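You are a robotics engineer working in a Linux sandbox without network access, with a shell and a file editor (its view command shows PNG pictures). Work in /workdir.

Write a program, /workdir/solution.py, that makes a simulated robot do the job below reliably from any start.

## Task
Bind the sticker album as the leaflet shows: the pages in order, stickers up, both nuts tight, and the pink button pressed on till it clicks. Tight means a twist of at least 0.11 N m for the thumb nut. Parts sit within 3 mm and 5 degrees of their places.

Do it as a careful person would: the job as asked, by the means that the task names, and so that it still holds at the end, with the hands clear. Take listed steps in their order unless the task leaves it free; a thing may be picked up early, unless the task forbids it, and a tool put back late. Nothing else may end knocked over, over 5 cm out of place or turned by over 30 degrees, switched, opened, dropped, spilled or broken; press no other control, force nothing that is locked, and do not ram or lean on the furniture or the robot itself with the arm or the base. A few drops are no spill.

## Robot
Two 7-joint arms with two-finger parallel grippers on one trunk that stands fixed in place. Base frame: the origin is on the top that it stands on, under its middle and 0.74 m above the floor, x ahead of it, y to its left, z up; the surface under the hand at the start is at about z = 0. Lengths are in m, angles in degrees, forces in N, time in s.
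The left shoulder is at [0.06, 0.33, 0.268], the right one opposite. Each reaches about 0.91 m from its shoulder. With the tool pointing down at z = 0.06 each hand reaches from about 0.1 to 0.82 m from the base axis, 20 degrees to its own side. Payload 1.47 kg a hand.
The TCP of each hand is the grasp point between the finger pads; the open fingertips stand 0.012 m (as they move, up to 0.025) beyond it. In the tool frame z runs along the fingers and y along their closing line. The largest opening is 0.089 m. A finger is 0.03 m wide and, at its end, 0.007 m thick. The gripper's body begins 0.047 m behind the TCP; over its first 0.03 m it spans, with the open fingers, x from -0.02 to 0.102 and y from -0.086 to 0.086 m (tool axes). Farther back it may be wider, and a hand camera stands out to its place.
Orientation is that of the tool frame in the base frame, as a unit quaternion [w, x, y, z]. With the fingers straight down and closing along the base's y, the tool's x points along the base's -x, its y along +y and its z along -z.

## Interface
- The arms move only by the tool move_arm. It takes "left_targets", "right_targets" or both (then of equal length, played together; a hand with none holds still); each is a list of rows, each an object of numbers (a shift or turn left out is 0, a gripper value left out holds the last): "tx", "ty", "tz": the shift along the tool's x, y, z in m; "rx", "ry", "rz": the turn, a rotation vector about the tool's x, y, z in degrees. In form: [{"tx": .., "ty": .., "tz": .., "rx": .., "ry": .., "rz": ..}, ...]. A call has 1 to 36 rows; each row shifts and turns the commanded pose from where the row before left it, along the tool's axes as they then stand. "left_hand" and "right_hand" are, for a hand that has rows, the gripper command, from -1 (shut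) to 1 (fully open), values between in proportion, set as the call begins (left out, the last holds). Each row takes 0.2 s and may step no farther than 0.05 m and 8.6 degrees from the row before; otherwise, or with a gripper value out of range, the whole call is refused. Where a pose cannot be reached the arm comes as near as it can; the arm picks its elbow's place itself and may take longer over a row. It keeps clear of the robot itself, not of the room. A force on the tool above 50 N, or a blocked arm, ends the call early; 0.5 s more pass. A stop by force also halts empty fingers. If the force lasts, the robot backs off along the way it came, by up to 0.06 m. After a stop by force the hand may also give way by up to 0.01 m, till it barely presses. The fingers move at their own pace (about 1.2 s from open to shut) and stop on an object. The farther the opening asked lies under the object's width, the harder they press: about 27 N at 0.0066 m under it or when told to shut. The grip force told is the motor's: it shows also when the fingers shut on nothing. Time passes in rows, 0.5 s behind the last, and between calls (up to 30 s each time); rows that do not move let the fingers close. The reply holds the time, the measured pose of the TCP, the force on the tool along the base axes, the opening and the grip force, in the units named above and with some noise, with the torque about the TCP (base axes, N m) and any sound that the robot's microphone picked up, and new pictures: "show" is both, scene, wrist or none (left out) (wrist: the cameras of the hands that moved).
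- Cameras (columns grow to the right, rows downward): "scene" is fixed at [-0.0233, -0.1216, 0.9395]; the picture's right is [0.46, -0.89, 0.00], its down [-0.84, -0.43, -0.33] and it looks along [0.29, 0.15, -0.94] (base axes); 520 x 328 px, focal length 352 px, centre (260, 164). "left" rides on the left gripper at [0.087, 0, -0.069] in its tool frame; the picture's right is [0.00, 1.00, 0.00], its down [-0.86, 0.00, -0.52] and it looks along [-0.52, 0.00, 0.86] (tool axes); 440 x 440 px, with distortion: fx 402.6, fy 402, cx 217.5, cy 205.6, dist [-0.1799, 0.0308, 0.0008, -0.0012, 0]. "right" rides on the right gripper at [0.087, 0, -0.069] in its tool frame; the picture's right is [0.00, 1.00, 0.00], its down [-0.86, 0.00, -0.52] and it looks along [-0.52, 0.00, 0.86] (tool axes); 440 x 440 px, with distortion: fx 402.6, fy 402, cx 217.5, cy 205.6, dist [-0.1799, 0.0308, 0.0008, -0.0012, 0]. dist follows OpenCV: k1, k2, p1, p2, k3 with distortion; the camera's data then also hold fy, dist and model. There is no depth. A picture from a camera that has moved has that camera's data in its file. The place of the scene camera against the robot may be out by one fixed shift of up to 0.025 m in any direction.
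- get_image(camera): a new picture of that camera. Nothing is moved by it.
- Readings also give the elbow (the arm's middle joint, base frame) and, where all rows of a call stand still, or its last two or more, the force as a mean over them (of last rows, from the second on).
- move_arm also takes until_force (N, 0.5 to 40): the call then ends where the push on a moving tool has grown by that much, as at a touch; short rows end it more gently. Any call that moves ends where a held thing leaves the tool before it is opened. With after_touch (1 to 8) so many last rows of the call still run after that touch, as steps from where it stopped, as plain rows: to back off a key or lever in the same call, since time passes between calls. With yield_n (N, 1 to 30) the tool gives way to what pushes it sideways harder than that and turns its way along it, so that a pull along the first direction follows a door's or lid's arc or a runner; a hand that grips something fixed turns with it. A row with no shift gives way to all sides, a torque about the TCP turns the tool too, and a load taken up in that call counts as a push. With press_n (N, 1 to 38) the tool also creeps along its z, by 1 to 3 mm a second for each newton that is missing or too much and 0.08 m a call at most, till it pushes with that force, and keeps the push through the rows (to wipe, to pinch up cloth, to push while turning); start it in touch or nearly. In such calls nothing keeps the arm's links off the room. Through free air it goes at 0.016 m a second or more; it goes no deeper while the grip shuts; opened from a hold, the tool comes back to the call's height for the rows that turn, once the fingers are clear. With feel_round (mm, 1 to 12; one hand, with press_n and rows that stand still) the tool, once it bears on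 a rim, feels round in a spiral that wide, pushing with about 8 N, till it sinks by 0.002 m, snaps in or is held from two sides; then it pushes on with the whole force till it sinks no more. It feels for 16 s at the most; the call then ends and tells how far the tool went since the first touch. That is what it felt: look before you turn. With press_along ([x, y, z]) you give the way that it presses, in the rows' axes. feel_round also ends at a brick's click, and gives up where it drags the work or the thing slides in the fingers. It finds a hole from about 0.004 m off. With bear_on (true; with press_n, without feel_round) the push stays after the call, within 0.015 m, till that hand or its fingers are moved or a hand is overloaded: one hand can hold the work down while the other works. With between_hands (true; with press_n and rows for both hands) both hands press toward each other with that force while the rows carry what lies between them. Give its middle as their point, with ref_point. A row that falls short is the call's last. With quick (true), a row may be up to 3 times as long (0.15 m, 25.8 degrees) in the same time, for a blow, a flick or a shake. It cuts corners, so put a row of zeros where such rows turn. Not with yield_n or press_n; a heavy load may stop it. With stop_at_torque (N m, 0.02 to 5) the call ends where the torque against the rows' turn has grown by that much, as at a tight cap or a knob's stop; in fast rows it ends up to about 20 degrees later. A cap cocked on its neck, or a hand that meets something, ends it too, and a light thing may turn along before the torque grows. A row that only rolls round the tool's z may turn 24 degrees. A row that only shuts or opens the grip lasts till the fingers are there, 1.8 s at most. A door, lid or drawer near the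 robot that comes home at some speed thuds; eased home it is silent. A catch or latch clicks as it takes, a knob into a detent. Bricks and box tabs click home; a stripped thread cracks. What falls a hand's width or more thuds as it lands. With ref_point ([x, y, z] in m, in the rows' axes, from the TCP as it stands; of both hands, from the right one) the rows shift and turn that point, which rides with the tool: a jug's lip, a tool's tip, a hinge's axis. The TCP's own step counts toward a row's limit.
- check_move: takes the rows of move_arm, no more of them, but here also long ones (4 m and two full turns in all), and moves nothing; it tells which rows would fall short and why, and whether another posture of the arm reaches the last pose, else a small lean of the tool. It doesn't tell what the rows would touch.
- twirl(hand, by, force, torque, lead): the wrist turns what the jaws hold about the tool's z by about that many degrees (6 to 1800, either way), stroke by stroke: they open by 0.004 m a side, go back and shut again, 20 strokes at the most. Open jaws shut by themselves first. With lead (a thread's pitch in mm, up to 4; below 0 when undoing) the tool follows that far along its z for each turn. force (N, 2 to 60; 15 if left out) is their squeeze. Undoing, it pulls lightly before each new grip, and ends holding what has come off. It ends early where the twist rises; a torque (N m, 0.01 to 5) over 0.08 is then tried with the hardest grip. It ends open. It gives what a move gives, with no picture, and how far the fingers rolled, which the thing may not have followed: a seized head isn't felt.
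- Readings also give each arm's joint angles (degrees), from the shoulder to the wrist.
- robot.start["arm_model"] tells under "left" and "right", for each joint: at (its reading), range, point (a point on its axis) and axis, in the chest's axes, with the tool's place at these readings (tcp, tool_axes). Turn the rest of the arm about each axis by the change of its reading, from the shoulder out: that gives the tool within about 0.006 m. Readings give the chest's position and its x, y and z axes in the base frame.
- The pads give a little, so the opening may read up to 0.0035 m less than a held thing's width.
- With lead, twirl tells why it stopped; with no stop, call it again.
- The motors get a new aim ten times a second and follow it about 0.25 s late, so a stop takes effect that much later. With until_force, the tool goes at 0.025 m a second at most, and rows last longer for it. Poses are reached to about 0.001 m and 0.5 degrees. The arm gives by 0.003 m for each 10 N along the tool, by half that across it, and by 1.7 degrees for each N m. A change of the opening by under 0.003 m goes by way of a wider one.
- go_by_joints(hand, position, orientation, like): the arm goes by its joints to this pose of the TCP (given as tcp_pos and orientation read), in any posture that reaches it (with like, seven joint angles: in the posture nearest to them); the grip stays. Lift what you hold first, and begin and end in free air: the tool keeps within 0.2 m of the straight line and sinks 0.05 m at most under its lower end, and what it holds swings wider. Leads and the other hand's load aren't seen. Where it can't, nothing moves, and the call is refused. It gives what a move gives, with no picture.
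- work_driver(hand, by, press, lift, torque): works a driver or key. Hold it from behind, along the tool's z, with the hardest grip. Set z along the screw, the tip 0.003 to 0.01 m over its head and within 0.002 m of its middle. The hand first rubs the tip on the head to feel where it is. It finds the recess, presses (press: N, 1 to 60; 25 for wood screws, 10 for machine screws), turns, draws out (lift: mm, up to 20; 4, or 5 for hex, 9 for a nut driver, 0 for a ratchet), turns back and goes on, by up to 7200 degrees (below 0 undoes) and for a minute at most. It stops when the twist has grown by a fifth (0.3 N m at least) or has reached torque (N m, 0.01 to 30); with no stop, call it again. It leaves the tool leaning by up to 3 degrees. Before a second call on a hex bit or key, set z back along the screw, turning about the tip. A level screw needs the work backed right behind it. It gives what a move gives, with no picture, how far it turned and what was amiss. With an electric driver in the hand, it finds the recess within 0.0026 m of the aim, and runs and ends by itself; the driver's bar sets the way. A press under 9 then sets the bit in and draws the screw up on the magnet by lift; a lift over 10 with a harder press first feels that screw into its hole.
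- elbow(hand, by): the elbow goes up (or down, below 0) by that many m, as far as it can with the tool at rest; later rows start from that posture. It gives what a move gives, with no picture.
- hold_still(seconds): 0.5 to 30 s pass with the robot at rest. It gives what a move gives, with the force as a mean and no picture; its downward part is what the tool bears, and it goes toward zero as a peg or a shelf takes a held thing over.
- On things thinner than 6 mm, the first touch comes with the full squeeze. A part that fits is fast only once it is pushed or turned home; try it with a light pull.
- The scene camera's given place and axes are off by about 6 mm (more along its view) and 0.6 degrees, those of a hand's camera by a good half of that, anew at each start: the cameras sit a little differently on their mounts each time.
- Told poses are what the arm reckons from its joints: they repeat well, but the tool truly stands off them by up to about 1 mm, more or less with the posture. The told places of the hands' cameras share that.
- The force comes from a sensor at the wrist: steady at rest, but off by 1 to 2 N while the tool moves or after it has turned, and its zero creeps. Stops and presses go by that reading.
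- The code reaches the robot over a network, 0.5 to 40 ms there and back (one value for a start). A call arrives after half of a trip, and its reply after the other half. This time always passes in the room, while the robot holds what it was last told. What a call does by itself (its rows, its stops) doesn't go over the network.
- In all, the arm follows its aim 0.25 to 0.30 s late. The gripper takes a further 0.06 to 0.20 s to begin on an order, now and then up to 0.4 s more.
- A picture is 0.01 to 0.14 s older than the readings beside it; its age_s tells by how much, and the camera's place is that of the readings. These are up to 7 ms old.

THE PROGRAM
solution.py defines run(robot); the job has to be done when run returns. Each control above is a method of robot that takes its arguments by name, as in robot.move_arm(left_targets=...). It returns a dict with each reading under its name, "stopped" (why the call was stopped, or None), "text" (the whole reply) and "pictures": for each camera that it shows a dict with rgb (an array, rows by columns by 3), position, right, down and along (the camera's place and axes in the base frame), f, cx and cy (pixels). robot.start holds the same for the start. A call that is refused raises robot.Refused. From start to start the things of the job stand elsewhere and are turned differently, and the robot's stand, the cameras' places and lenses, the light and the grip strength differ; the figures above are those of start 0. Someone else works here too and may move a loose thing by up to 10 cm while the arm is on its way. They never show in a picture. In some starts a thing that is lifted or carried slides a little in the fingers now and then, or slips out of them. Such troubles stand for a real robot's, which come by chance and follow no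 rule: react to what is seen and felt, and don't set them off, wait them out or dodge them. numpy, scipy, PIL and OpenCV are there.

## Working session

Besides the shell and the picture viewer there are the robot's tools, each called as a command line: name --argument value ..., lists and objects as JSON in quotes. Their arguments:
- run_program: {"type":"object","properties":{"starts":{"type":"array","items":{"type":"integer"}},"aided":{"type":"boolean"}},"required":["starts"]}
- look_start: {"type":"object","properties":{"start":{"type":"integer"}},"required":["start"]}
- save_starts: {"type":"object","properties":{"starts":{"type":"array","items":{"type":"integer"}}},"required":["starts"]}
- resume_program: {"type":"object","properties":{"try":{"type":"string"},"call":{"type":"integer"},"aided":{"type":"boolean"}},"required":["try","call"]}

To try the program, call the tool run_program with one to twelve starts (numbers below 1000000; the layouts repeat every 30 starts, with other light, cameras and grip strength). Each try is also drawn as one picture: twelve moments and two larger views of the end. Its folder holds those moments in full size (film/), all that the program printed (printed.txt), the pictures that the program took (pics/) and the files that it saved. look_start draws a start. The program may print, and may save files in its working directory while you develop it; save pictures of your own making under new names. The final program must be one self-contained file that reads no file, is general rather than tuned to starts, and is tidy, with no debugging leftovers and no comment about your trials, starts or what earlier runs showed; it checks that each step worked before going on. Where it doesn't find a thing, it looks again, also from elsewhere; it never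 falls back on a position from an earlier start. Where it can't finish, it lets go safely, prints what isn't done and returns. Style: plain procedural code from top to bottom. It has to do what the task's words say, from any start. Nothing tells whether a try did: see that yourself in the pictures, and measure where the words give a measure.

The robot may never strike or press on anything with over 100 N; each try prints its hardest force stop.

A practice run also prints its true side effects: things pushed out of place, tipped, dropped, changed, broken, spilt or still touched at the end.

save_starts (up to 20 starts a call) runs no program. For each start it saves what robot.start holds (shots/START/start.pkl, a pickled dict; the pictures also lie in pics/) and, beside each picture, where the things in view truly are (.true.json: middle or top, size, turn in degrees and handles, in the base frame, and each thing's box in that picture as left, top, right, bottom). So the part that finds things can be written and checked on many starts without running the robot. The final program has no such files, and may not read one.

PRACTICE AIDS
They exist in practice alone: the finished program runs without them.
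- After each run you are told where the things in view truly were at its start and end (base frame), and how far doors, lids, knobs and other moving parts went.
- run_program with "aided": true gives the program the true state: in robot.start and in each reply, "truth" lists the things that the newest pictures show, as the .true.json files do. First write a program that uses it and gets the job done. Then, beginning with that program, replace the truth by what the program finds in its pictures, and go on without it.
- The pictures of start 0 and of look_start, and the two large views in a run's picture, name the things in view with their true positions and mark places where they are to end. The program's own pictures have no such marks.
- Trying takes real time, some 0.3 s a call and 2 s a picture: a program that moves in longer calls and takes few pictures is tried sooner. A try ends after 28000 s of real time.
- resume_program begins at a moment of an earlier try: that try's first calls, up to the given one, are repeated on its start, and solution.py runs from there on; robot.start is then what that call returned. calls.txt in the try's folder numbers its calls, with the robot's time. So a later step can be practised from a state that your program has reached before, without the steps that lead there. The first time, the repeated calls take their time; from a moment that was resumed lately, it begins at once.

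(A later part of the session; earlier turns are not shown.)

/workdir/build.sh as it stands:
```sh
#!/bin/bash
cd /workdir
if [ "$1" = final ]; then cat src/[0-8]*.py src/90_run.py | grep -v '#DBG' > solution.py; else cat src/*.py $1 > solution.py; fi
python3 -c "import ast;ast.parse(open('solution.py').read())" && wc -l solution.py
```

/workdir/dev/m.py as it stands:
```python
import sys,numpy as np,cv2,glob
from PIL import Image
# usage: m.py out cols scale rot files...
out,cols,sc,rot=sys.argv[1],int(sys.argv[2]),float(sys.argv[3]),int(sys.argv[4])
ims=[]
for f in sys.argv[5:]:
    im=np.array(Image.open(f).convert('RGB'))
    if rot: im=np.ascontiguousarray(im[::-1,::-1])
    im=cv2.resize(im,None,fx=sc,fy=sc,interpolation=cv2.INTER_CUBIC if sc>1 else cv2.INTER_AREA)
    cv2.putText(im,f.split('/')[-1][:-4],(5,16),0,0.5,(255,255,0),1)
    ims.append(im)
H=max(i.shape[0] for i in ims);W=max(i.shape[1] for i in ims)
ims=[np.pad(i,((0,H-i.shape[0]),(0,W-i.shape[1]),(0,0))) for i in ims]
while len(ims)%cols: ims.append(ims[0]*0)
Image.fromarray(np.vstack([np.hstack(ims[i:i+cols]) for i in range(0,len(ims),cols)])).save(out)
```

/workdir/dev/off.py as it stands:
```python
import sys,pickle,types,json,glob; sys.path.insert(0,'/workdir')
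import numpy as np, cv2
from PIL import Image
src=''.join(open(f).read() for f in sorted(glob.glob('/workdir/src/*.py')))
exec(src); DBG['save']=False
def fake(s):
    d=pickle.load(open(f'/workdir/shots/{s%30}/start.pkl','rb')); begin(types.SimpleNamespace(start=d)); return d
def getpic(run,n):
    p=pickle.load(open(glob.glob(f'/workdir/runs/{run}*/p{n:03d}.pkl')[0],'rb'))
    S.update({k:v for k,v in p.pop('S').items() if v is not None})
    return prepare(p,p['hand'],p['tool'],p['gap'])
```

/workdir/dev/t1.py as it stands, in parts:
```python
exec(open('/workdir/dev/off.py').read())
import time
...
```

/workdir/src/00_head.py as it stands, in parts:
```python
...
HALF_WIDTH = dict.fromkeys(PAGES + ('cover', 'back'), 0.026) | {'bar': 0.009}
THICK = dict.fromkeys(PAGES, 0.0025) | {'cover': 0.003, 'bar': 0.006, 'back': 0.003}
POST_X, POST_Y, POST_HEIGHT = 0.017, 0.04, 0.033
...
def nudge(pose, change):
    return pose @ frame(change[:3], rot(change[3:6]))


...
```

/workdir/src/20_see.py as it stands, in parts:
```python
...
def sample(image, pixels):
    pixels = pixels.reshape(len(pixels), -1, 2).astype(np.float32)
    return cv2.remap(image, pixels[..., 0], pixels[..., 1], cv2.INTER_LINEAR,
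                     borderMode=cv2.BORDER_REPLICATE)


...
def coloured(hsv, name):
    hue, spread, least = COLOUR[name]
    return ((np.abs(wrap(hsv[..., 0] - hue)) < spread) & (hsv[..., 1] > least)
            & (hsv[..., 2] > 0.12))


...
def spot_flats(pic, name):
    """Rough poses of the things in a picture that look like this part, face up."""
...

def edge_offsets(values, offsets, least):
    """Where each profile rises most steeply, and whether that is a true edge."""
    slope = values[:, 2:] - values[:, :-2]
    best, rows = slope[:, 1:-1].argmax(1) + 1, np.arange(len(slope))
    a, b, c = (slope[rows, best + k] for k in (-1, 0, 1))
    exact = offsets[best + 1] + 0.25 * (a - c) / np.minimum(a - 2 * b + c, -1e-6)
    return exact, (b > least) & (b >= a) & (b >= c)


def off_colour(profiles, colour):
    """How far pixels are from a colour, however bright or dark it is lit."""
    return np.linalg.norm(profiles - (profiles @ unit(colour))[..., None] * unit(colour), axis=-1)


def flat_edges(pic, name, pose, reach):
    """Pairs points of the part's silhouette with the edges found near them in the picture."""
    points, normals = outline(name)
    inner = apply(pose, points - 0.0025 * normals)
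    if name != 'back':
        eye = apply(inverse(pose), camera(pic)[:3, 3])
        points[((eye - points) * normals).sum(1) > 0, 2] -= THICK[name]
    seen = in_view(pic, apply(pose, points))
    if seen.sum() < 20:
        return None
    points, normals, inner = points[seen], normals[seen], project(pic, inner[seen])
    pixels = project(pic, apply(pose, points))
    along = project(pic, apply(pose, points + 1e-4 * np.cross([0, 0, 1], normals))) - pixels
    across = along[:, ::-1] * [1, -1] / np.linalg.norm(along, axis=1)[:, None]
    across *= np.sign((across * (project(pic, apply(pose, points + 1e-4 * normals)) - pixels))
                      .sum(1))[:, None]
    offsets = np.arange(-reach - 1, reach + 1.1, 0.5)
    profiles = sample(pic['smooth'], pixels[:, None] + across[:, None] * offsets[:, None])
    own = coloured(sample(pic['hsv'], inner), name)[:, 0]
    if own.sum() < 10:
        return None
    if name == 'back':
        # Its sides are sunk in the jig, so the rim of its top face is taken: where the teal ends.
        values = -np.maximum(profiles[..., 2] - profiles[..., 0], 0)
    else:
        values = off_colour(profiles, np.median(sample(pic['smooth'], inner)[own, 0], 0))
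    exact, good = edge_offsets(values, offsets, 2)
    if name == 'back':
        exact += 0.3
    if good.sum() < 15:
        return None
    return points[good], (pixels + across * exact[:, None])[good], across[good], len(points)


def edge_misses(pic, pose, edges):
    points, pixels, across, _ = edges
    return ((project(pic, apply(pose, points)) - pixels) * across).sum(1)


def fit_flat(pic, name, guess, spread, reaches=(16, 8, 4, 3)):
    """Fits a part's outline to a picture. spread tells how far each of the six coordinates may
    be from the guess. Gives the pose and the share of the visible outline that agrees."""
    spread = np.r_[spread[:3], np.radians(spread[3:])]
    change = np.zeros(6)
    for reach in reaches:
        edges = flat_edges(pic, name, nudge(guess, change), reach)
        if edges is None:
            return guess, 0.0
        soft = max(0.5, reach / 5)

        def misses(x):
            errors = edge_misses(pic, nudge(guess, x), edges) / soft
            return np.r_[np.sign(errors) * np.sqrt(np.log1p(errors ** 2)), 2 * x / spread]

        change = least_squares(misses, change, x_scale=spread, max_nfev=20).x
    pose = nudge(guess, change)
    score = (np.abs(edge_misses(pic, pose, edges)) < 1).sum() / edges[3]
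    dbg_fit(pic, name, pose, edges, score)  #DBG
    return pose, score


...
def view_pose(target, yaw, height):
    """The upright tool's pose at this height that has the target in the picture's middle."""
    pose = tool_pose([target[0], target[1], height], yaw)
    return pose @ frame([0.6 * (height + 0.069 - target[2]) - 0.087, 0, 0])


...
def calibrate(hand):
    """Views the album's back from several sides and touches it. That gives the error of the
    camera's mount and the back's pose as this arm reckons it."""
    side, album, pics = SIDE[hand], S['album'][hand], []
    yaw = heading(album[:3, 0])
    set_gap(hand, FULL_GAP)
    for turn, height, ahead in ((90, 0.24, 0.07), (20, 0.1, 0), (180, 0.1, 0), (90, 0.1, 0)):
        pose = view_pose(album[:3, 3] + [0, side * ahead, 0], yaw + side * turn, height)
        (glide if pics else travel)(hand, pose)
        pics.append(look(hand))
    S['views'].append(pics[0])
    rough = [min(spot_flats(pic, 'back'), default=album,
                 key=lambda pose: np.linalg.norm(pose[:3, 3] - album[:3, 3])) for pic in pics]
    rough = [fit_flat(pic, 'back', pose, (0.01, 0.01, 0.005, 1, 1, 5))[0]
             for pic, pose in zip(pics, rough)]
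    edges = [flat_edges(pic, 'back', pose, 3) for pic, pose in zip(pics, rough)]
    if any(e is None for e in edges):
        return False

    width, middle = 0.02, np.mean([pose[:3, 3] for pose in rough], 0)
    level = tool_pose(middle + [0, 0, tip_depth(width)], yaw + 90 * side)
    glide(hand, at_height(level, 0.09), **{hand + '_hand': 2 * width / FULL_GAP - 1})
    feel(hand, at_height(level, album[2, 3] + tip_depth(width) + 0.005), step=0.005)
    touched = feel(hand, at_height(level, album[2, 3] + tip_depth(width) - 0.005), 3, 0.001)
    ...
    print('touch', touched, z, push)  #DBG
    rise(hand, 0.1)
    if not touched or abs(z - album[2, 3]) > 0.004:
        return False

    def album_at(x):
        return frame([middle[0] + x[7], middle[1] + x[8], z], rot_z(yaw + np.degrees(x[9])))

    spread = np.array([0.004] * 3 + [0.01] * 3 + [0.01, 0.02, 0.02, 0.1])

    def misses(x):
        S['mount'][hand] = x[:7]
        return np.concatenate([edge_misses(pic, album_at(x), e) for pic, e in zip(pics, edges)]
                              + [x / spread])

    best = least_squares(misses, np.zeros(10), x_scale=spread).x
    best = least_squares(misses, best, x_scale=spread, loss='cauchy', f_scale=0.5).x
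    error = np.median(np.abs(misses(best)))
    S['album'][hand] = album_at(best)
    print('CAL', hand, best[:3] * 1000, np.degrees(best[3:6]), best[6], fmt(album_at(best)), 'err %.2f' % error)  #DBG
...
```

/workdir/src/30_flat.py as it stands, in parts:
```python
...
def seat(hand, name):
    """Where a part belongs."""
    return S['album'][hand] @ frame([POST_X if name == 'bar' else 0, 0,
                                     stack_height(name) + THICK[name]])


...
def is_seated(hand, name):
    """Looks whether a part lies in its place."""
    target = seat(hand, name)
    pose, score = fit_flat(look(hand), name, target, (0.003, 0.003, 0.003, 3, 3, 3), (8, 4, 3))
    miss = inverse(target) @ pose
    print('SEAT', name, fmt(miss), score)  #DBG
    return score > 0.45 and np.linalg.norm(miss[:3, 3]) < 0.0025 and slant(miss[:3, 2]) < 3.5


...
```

run_program --starts '[0]' --aided true

```text
start 0: the program ran to its end; ended at 85 s after 55 calls; force stops 0; side effects: none; picture: runs/007_start0/film.png
truly, at the start (base frame, m): sticker page middle [0.322, -0.164, 0.018], turned -90.0 degrees; sticker page middle [0.421, 0.286, 0.018], turned -90.0 degrees; sticker page middle [0.222, -0.164, 0.018], turned -90.0 degrees; sticker page middle [0.221, 0.286, 0.018], turned -90.0 degrees; sticker page middle [0.422, -0.164, 0.018], turned -90.0 degrees; sticker page middle [0.321, 0.286, 0.018], turned -90.0 degrees; album cover middle [0.432, 0.061, 0.021], turned -90.0 degrees; spine bar middle [0.207, 0.061, 0.02], turned -90.0 degrees; thumb nut middle [0.382, 0.178, 0.016], turned -52.0 degrees; thumb nut middle [0.396, 0.381, 0.007], turned 34.0 degrees; press button middle [0.328, 0.156, 0.015], turned 109.0 degrees; album back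 middle [0.322, 0.061, 0.027], turned -90.0 degrees; cream project board middle [0.322, 0.061, 0.009], turned -90.0 degrees; sticker album leaflet middle [0.608, 0.032, 0.133], turned -88.0 degrees
truly, at the end (base frame, m): sticker page middle [0.318, 0.061, 0.014], turned -89.0 degrees; sticker page middle [0.421, 0.286, 0.018], turned -90.0 degrees; sticker page middle [0.222, -0.164, 0.018], turned -90.0 degrees; sticker page middle [0.221, 0.286, 0.018], turned -90.0 degrees; sticker page middle [0.422, -0.164, 0.018], turned -90.0 degrees; sticker page middle [0.321, 0.286, 0.018], turned -90.0 degrees; album cover middle [0.432, 0.061, 0.021], turned -90.0 degrees; spine bar middle [0.207, 0.061, 0.02], turned -90.0 degrees; thumb nut middle [0.382, 0.178, 0.016], turned -52.0 degrees; thumb nut middle [0.396, 0.381, 0.007], turned 34.0 degrees; press button middle [0.328, 0.156, 0.015], turned 109.0 degrees; succulent middle [0.662, 0.561, 0.053], turned 90.0 degrees; ball of twine middle [0.662, -0.449, 0.035], turned 90.0 degrees
 el-0.32 J4,7=161,-65 
  .38 63s r feel<take_flat [324.3 -165.1 36.4] y-87 s0 e [-0.   0.1 -0.7] F [-0.2, -0.3, 0.1] g62.9/0 el-0.31 J4,7=161,-64 
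  .39 64s r set_gap<take_flat [324.4 -165.0 37.6] y-87 s0 e [0.1 0.2 0.5] F [0.2, -0.4, 2.1] g52.8/24 el-0.31 J4,7=161,-64 
  .40 66s r rise<take_flat [324.6 -164.8 47.2] y-87 s0 e [0.3 0.4 0.1] F [-0.1, -0.4, -0.6] g52.8/24 el-0.31 J4,7=161,-64 
  .41 66s r rise<thread_flat [324.0 -165.1 75.3] y-87 s0 e [-0.3  0.1 -0.5] F [0.0, -0.5, 0.0] g52.8/24 el-0.33 J4,7=160,-66 
  .42 69s r carry<thread_flat [321.6 61.7 75.1] y-87 s0 e [ 0.2  0.7 -0.7] F [0.2, -0.3, -0.2] g52.8/23 el-0.25 J4,7=127,-30 
  .43 70s r look<measure_held [321.6 61.2 75.2] y-87 s0 e [ 0.2  0.2 -0.6] F [-0.1, -0.3, -0.2] g52.8/24 el-0.25 J4,7=127,-30 
  PIC 11
  FIT 11 red [321.0 61.4 56.7 | -0.2 0.9 4.8] 0.98 173
HELD red [0.3 -0.3 18.5 | -0.1 0.9 88.5]
  .44 70s r settle<thread_flat [321.5 59.9 68.6] y-88 s1 e [-0.1 -0.7 -0.1] F [-0.4, -0.4, -0.2] g52.8/24 el-0.25 J4,7=129,-27 
  .45 71s r settle<thread_flat [322.0 61.6 68.6] y-88 s1 e [ 0.4  1.  -0.1] F [0.1, -0.5, -0.2] g52.8/24 el-0.25 J4,7=128,-27 
  .46 72s r settle<thread_flat [321.4 60.1 68.5] y-88 s1 e [-0.2 -0.5 -0.2] F [0.0, -0.2, -0.4] g52.8/24 el-0.25 J4,7=129,-27 
  .47 73s r settle<thread_flat [321.5 60.3 68.6] y-88 s1 e [-0.1 -0.3 -0.1] F [-0.1, -0.3, -0.4] g52.8/24 el-0.25 J4,7=129,-27 
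  .48 75s r feel<thread_flat [321.9 60.5 60.7] y-88 s1 e [ 0.3 -0.1 -1. ] F [0.2, -0.2, 0.3] g52.8/24 el-0.24 J4,7=129,-26 
  .49 77s r feel<thread_flat [321.7 61.0 35.6] y-88 s1 e [ 0.1  0.4 -0.3] F [-0.1, 0.6, 1.1] g52.8/24 el-0.23 J4,7=129,-24 
  .50 78s r set_gap<bind_flat [321.7 61.0 35.5] y-88 s1 e [ 0.1  0.4 -0.4] F [0.1, 0.2, 0.1] g60.3/0 el-0.23 J4,7=129,-24 
  .51 80s r rise<bind_flat [321.2 60.4 84.2] y-88 s1 e [-0.4 -0.2 -0.8] F [0.2, -0.2, 0.2] g60.3/0 el-0.25 J4,7=128,-28 
  .52 81s r bind_flat<run [321.1 72.6 109.4] y-88 s0 e [ 0.1  0.5 -0.6] F [0.2, 0.0, -0.3] g88.3/0 el-0.25 J4,7=124,-29 
  .53 82s r look<is_seated [321.2 72.6 109.3] y-88 s0 e [ 0.2  0.5 -0.7] F [0.0, 0.0, 0.2] g88.3/0 el-0.25 J4,7=124,-29 
  PIC 12
  FIT 12 red [321.4 62.6 18.6 | 1.7 0.7 3.4] 0.89 203
SEAT red [0.2 1.7 3.4 | 1.7 0.6 0.2] 0.8866995073891626
Not done: not seated
  .54 83s r rise<park [320.8 72.3 149.3] y-88 s0 e [-0.2  0.2 -0.7] F [0.0, 0.3, -0.3] g88.3/0 el-0.27 J4,7=122,-31 
  .55 85s r swing<park [450.2 -341.0 380.8] y-90 s0 e [ 0.2 -1.   0.8] F [-0.3, 0.0, -0.1] g88.3/0 el-0.33 J4,7=108,-91
```

```bash
cd /workdir; grep -v '^  \.' runs/007_start0/printed.txt | cut -c1-200| head -40; ls runs/007_start0 | head -50 | tr '\n' ' '; R=runs/007_start0; python3 dev/m.py out/a.png 4 0.5 0 $R/f00[2-9].jpg $R/f01*.jpg
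```

```text
  PIC 1
  PIC 2
  PIC 3
  PIC 4
  PIC 5
  FIT 2 back [320.3 63.6 11.6 | -0.2 -0.1 -0.2] 0.97 214
  FIT 3 back [323.1 62.4 11.2 | -0.0 -0.2 -0.3] 0.97 214
  FIT 4 back [318.4 60.8 11.1 | -0.3 0.1 -0.3] 1.00 214
  FIT 5 back [320.8 63.5 11.7 | -0.3 0.2 -0.3] 0.97 214
touch True 0.012782222222222226 0.5
CAL left [-0.05 -1.19 -3.  ] [ 0.04 -0.08 -0.18] 0.0014183054721905496 [321.0 61.1 12.8 | -0.0 0.0 -0.2] err 0.11
  PIC 6
  PIC 7
  PIC 8
  PIC 9
  FIT 6 back [318.8 63.2 11.2 | 0.3 -0.1 -0.1] 0.97 214
  FIT 7 back [319.0 59.3 11.2 | 0.2 0.0 -0.1] 0.96 214
  FIT 8 back [322.9 63.3 11.0 | -0.2 -0.1 -0.1] 1.00 214
  FIT 9 back [318.6 62.7 11.7 | 0.5 -0.1 -0.1] 0.96 214
touch True 0.012682222222222223 0.4
CAL right [-1.68  1.23 -0.49] [-0.27  1.36 -2.99] 0.00036950046118165025 [321.3 60.8 12.7 | -0.0 0.0 3.2] err 0.13
STATE {'mount': {'left': [-5.131190694298215e-05, -0.0011918362049328926, -0.0029950737965386926, 0.0006444513439091292, -0.0014228655844765628, -0.0032073075912579917, 0.0014183054721905496], 'right'
  PIC 10
  FIT 10 red [324.3 -165.2 19.0 | 0.0 0.4 3.2] 1.00 203
  PIC 11
  FIT 11 red [321.0 61.4 56.7 | -0.2 0.9 4.8] 0.98 173
HELD red [0.3 -0.3 18.5 | -0.1 0.9 88.5]
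  PIC 12
  FIT 12 red [321.4 62.6 18.6 | 1.7 0.7 3.4] 0.89 203
SEAT red [0.2 1.7 3.4 | 1.7 0.6 0.2] 0.8866995073891626
Not done: not seated
calls.txt f002.jpg f003.jpg f004.jpg f005.jpg f006.jpg f007.jpg f008.jpg f009.jpg f010.jpg f011.jpg f012.jpg film film.png p001.pkl p002.pkl p003.pkl p004.pkl p005.pkl p006.pkl p007.pkl p008.pkl p009.pkl p010.pkl p011.pkl p012.pkl pics printed.txt solution.py 
```

View /workdir/out/a.png

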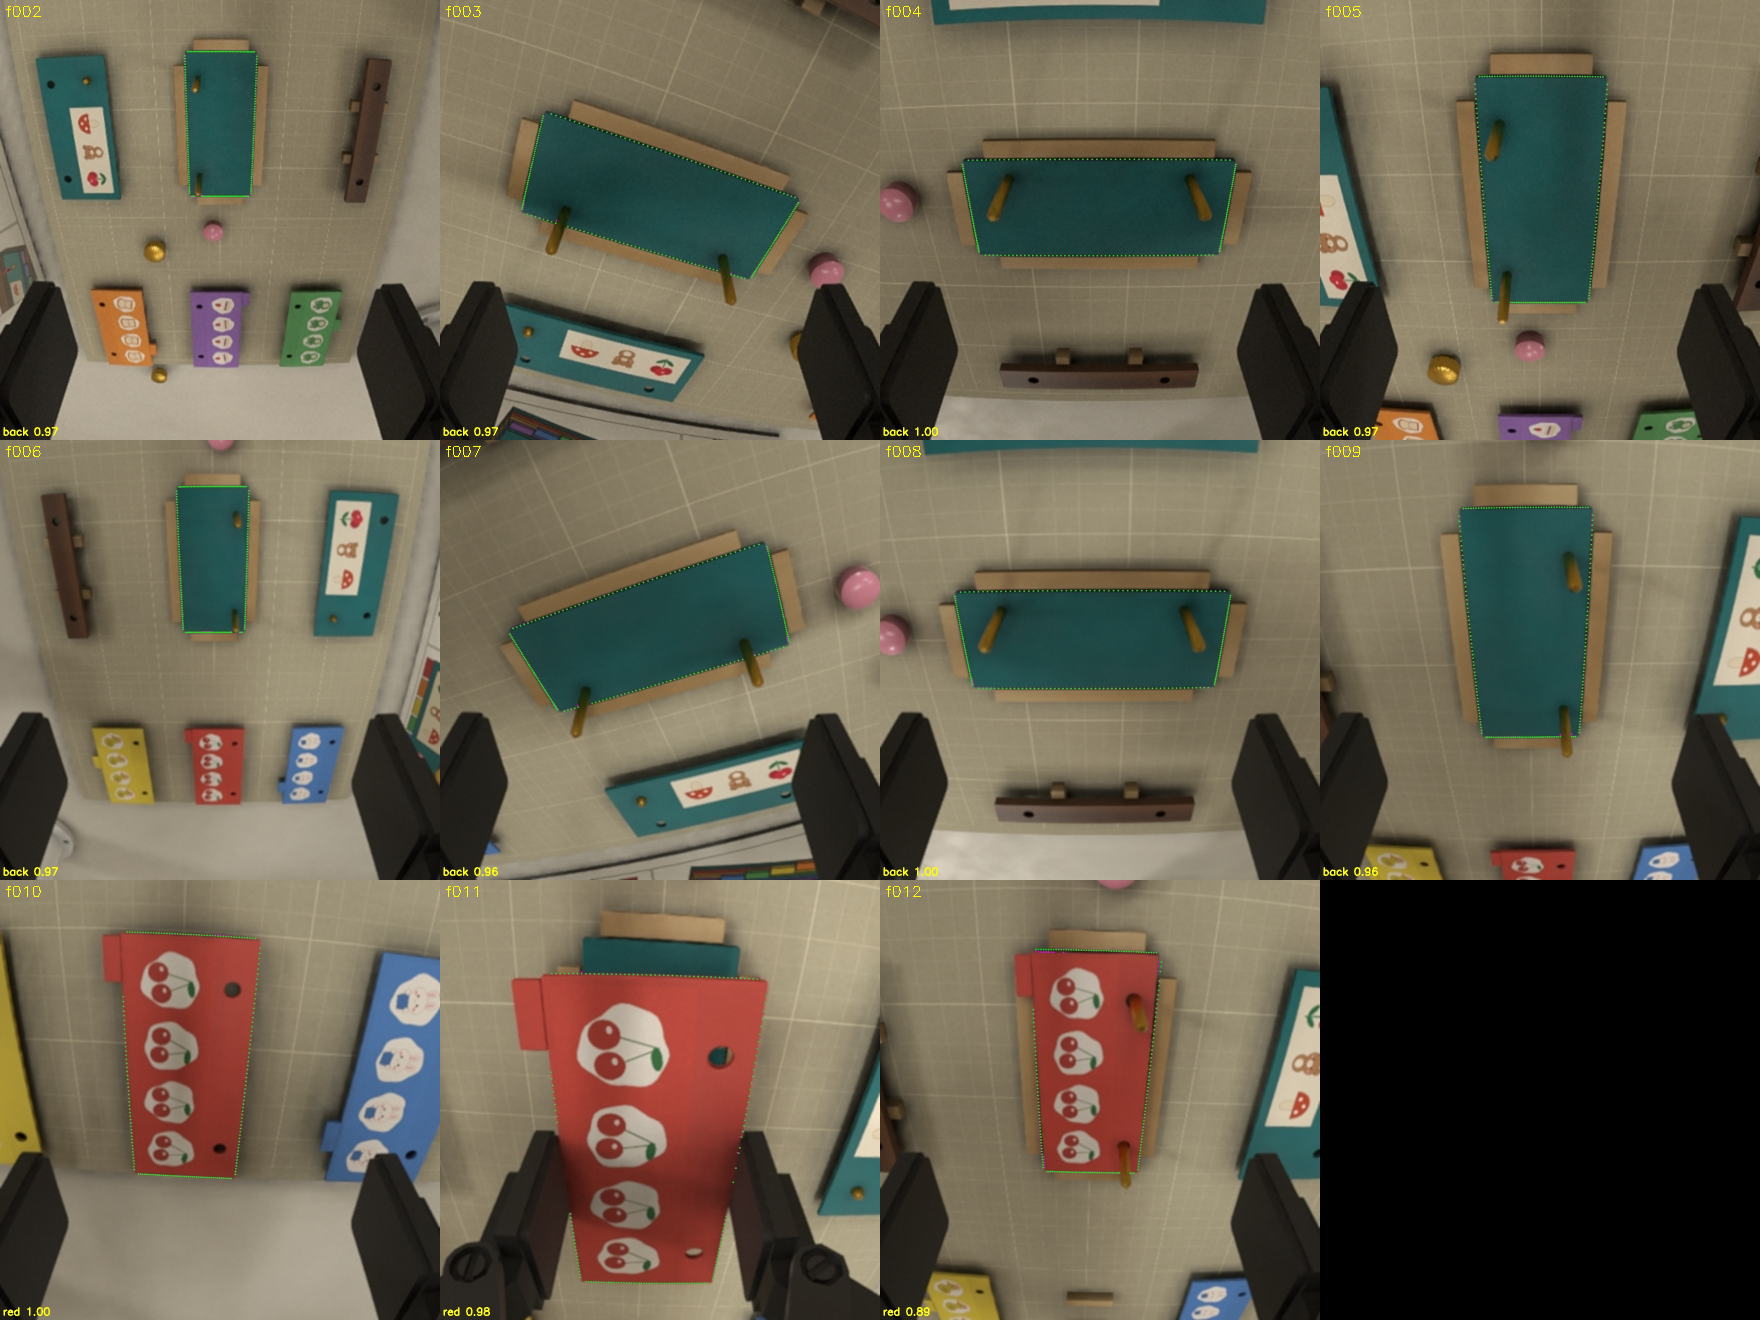

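```bash
cd /workdir; cat > dev/ed.py <<'E'
import sys,re
def sub(f,a,b,n=1):
    p='/workdir/src/'+f; s=open(p).read()
    assert s.count(a)>=1,('missing',a[:60]); assert n==0 or s.count(a)==n,('count',s.count(a),a[:60])
    open(p,'w').write(s.replace(a,b))
def setfn(f,name,text):
    p='/workdir/src/'+f; s=open(p).read()
    m=re.search(r'^def %s\(.*?(?=^\S|\Z)'%name,s,re.S|re.M); assert m,name
    tail=re.search(r'\n*$',m.group(0)).group(0)
    open(p,'w').write(s[:m.start()]+(text.strip('\n')+tail if text.strip() else '')+s[m.end():])
E
cat > /tmp/p.py <<'E'
import sys; sys.path.insert(0,'/workdir/dev')
from ed import *
setfn('20_see.py','edge_offsets','''
def edge_offsets(slope, weight, offsets):
    """Where each row of slope has its best peak, and whether that is a true edge."""
    a, b, c = slope[:, :-2], slope[:, 1:-1], slope[:, 2:]
    merit = b * (weight * np.ones_like(slope))[:, 1:-1] * ((b >= a) & (b >= c))
    best = np.arange(len(slope)), merit.argmax(1)
    a, b, c = a[best], b[best], c[best]
    return offsets[1:-1][best[1]] + 0.25 * (a - c) / np.minimum(a - 2 * b + c, -1e-6), merit[best] > 2
''')
sub('20_see.py','''def flat_edges(pic, name, pose, reach):
    """Pairs points of the part's silhouette with the edges found near them in the picture."""''','''def flat_edges(pic, name, pose, reach, rim):
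    """Pairs points of a part's outline with the edges found near them in the picture. The
    outline is its silhouette or, with rim, that of its top face, for a part in the stack."""''')
sub('20_see.py',"""    if name != 'back':
        eye =""","""    if not rim:
        eye =""")
s=open('/workdir/src/20_see.py').read()
a=s.index("    offsets = np.arange(-reach - 1, reach + 1.1, 0.5)"); b=s.index("    if good.sum() < 15:")
s=s[:a]+'''    own = coloured(sample(pic['hsv'], inner), name)[:, 0]
    if own.sum() < 10:
        return None
    colour = np.median(sample(pic['smooth'], inner)[own, 0], 0)
    offsets = np.arange(-reach - 0.5, reach + 0.6, 0.5)
    inside, before, after = (
        sample(pic['smooth'], pixels[:, None] + across[:, None] * (offsets + shift)[:, None])
        for shift in (-2.5, -0.5, 0.5))
    if rim:
        slope = np.linalg.norm(after - before, axis=-1)
        weight = np.exp(-((inside - colour) ** 2).sum(-1) / (0.09 * colour @ colour))
    else:
        slope, weight = off_colour(after, colour) - off_colour(before, colour), 1
    exact, good = edge_offsets(slope, weight, offsets)
'''+s[b:]
open('/workdir/src/20_see.py','w').write(s)
sub('20_see.py','def fit_flat(pic, name, guess, spread, reaches=(16, 8, 4, 3)):','def fit_flat(pic, name, guess, spread, rim=False, reaches=(16, 8, 4, 3)):')
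sub('20_see.py','flat_edges(pic, name, nudge(guess, change), reach)','flat_edges(pic, name, nudge(guess, change), reach, rim)')
sub('20_see.py',"(0.01, 0.01, 0.005, 1, 1, 5))[0]","(0.01, 0.01, 0.005, 1, 1, 5), True)[0]")
sub('20_see.py',"flat_edges(pic, 'back', pose, 3)","flat_edges(pic, 'back', pose, 3, True)")
sub('20_see.py',"""    for turn, height, ahead in ((90, 0.24, 0.07), (20, 0.1, 0), (180, 0.1, 0), (90, 0.1, 0)):
        pose = view_pose(album[:3, 3] + [0, side * ahead, 0], yaw + side * turn, height)""","""    for turn, height, dx, dy in ((90, 0.24, 0, 0.07), (20, 0.1, 0.025, 0), (180, 0.1, -0.025, 0),
                                 (90, 0.1, 0.03, 0), (90, 0.1, -0.03, 0)):
        pose = view_pose(album[:3, 3] + [dx, side * dy, 0], yaw + side * turn, height)""")
sub('20_see.py',"""    spread = np.array([0.004] * 3 + [0.01] * 3 + [0.01, 0.02, 0.02, 0.1])
""","""    spread = np.array([0.003] * 3 + [0.005] * 3 + [0.007, 0.02, 0.02, 0.1])
""")
sub('20_see.py',"""        return np.concatenate([edge_misses(pic, album_at(x), e) for pic, e in zip(pics, edges)]
                              + [x / spread])

    best = least_squares(misses, np.zeros(10), x_scale=spread).x
    best = least_squares(misses, best, x_scale=spread, loss='cauchy', f_scale=0.5).x
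    error = np.median(np.abs(misses(best)))
""","""        errors = [edge_misses(pic, album_at(x), e) for pic, e in zip(pics, edges)]
        return np.r_[0.25 * softened(np.concatenate(errors)), x / spread]

    best = least_squares(misses, np.zeros(10), x_scale=spread).x
    error = np.median(np.abs(misses(best))) / 0.25
""")
sub('20_see.py',"""            return np.r_[np.sign(errors) * np.sqrt(np.log1p(errors ** 2)), 2 * x / spread]""","""            return np.r_[softened(errors), 2 * x / spread]""")
sub('20_see.py',"""def edge_misses(""","""def softened(errors):
    \"\"\"Errors with the outliers tamed.\"\"\"
    return np.sign(errors) * np.sqrt(np.log1p(errors ** 2))


def edge_misses(""")
sub('30_flat.py',"(0.003, 0.003, 0.003, 3, 3, 3), (8, 4, 3))","(0.003, 0.003, 0.003, 3, 3, 3), True, (6, 4, 3))")
sub('00_head.py',"'back': 0.003}","'back': 0.0037}")
E
python3 /tmp/p.py; ./build.sh; cat > dev/t2.py <<'E'
exec(open('/workdir/dev/off.py').read())
fake(0)
for n in (2,3,4,5,7,8):
    p=getpic('007',n); g=spot_flats(p,'back')[0]; fit_flat(p,'back',g,(0.01, 0.01, 0.005, 1, 1, 5),True)
p=getpic('007',12); fit_flat(p,'red',seat('right','red'),(0.003, 0.003, 0.003, 3, 3, 3), True, (6, 4, 3))
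E
python3 dev/t2.py
```

```text
863 solution.py
  FIT 2 back [320.3 61.3 18.6 | -1.7 0.0 -0.3] 0.92 214
  FIT 3 back [323.4 62.8 11.9 | -0.1 -0.1 -0.4] 0.84 214
  FIT 4 back [318.9 60.7 13.0 | -0.0 -0.4 -0.3] 0.75 214
  FIT 5 back [321.3 63.5 12.9 | -0.7 -0.1 -0.3] 0.74 214
  FIT 7 back [318.8 59.8 12.9 | -0.1 0.8 -0.1] 0.77 214
  FIT 8 back [323.3 63.3 13.0 | -0.2 -0.7 -0.1] 0.81 214
  FIT 12 red [321.4 60.4 13.7 | -0.7 0.2 3.8] 0.91 203
```

run_program --starts '[0]' --aided true

```text
start 0: the program ran to its end; ended at 107 s after 73 calls; force stops 0; side effects: none; picture: runs/008_start0/film.png
truly, at the start (base frame, m): sticker page middle [0.322, -0.164, 0.018], turned -90.0 degrees; sticker page middle [0.421, 0.286, 0.018], turned -90.0 degrees; sticker page middle [0.222, -0.164, 0.018], turned -90.0 degrees; sticker page middle [0.221, 0.286, 0.018], turned -90.0 degrees; sticker page middle [0.422, -0.164, 0.018], turned -90.0 degrees; sticker page middle [0.321, 0.286, 0.018], turned -90.0 degrees; album cover middle [0.432, 0.061, 0.021], turned -90.0 degrees; spine bar middle [0.207, 0.061, 0.02], turned -90.0 degrees; thumb nut middle [0.382, 0.178, 0.016], turned -52.0 degrees; thumb nut middle [0.396, 0.381, 0.007], turned 34.0 degrees; press button middle [0.328, 0.156, 0.015], turned 109.0 degrees; album back middle [0.322, 0.061, 0.027], turned -90.0 degrees; cream project board middle [0.322, 0.061, 0.009], turned -90.0 degrees; sticker album leaflet middle [0.608, 0.032, 0.133], turned -88.0 degrees
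truly, at the end (base frame, m): sticker page middle [0.319, 0.061, 0.014], turned -90.0 degrees; sticker page middle [0.421, 0.286, 0.018], turned -90.0 degrees; sticker page middle [0.222, -0.164, 0.018], turned -90.0 degrees; sticker page middle [0.221, 0.286, 0.018], turned -90.0 degrees; sticker page middle [0.422, -0.164, 0.018], turned -90.0 degrees; sticker page middle [0.321, 0.286, 0.018], turned -90.0 degrees; album cover middle [0.432, 0.061, 0.021], turned -90.0 degrees; spine bar middle [0.207, 0.061, 0.02], turned -90.0 degrees; thumb nut middle [0.382, 0.178, 0.016], turned -52.0 degrees; thumb nut middle [0.396, 0.381, 0.007], turned 34.0 degrees; press button middle [0.328, 0.156, 0.015], turned 109.0 degrees; succulent middle [0.662, 0.561, 0.053], turned 90.0 degrees; ball of twine middle [0.662, -0.449, 0.035], turned 90.0 degrees
8s r thread_flat<bind_flat [320.9 61.9 75.1] y-90 s1 e [-0.7  0.3  0. ] F [0.1, 0.0, -0.1] g51.9/22 el-0.25 J4,7=127,-25 
  .59 88s r look<measure_held [320.9 62.0 76.3] y-90 s1 e [-0.7  0.4  1.2] F [0.2, -0.2, -0.2] g51.9/22 el-0.25 J4,7=127,-25 
  PIC 15
  FIT 15 red [320.7 61.3 58.5 | -0.1 0.0 0.6] 1.00 166
HELD red [0.2 0.7 17.8 | 0.5 0.7 89.9]
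  .60 89s r settle<thread_flat [320.8 63.0 68.2] y-90 s1 e [-0.8 -0.3  0.1] F [0.1, 0.0, 0.1] g51.9/22 el-0.24 J4,7=127,-24 
  .61 90s r settle<thread_flat [321.8 63.5 68.5] y-90 s1 e [0.2 0.2 0.4] F [0.0, -0.4, -0.2] g51.9/22 el-0.24 J4,7=127,-24 
  .62 92s r feel<thread_flat [321.8 63.9 63.8] y-90 s1 e [0.2 0.6 2.7] F [0.1, -0.1, 0.3] g51.9/22 el-0.24 J4,7=127,-24 stopped in row 7 (right hand): the force on the tool changed by as much as was asked; the commanded pose now lies on the row's line, as far along as the tool got
BLOCKED red
  .63 93s r thread_flat<bind_flat [321.7 61.7 75.3] y-90 s1 e [ 0.1 -0.1  0.2] F [0.4, 0.1, 0.0] g51.9/22 el-0.25 J4,7=128,-25 
  .64 94s r look<measure_held [321.7 61.7 75.1] y-90 s1 e [ 0.1 -0.1  0. ] F [0.0, 0.2, -0.2] g51.9/21 el-0.25 J4,7=128,-25 
  PIC 16
  FIT 16 red [321.2 61.4 57.5 | 0.3 0.2 0.1] 0.99 167
HELD red [0.5 0.4 17.6 | 0.5 0.7 89.9]
  .65 95s r settle<thread_flat [322.0 59.6 68.1] y-90 s1 e [ 0.1 -0.4  0.2] F [0.2, -0.2, -0.1] g51.9/22 el-0.25 J4,7=128,-25 
  .66 96s r feel<thread_flat [322.1 60.1 60.9] y-90 s1 e [0.2 0.1 0. ] F [0.0, 0.2, 0.2] g51.9/22 el-0.24 J4,7=128,-24 
  .67 99s r feel<thread_flat [322.3 59.8 36.6] y-90 s1 e [ 0.4 -0.2  0.5] F [0.2, 0.1, -0.7] g51.9/22 el-0.23 J4,7=128,-22 
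  .68 100s r set_gap<bind_flat [322.3 59.7 36.6] y-90 s1 e [ 0.4 -0.3  0.5] F [0.0, 0.2, -0.4] g60.1/0 el-0.24 J4,7=128,-22 
  .69 102s r rise<bind_flat [321.9 59.6 86.0] y-90 s1 e [ 0.  -0.4  1. ] F [0.0, -0.1, -0.6] g60.1/0 el-0.25 J4,7=128,-26 
  .70 103s r bind_flat<run [321.5 72.0 111.1] y-90 s0 e [ 0.1 -0.4  1.1] F [0.0, -0.2, -0.2] g88.8/0 el-0.26 J4,7=124,-27 
  .71 104s r look<is_seated [321.5 72.0 111.0] y-90 s0 e [ 0.1 -0.4  1. ] F [0.0, -0.4, -0.5] g88.8/0 el-0.26 J4,7=124,-27 
  PIC 17
  FIT 17 red [321.8 59.2 12.8 | -0.5 -0.3 0.1] 0.93 203
SEAT red [0.4 -2.0 -2.5 | -0.5 -0.3 -0.1] 0.9261083743842364
Not done: not seated
  .72 105s r rise<park [321.7 71.5 150.4] y-90 s0 e [ 0.3 -0.9  0.4] F [0.2, -0.3, -0.7] g88.8/0 el-0.27 J4,7=122,-30 
  .73 107s r swing<park [450.4 -339.2 380.0] y-90 s0 e [0.4 0.8 0. ] F [0.2, -0.1, -0.2] g88.8/0 el-0.33 J4,7=109,-91
```

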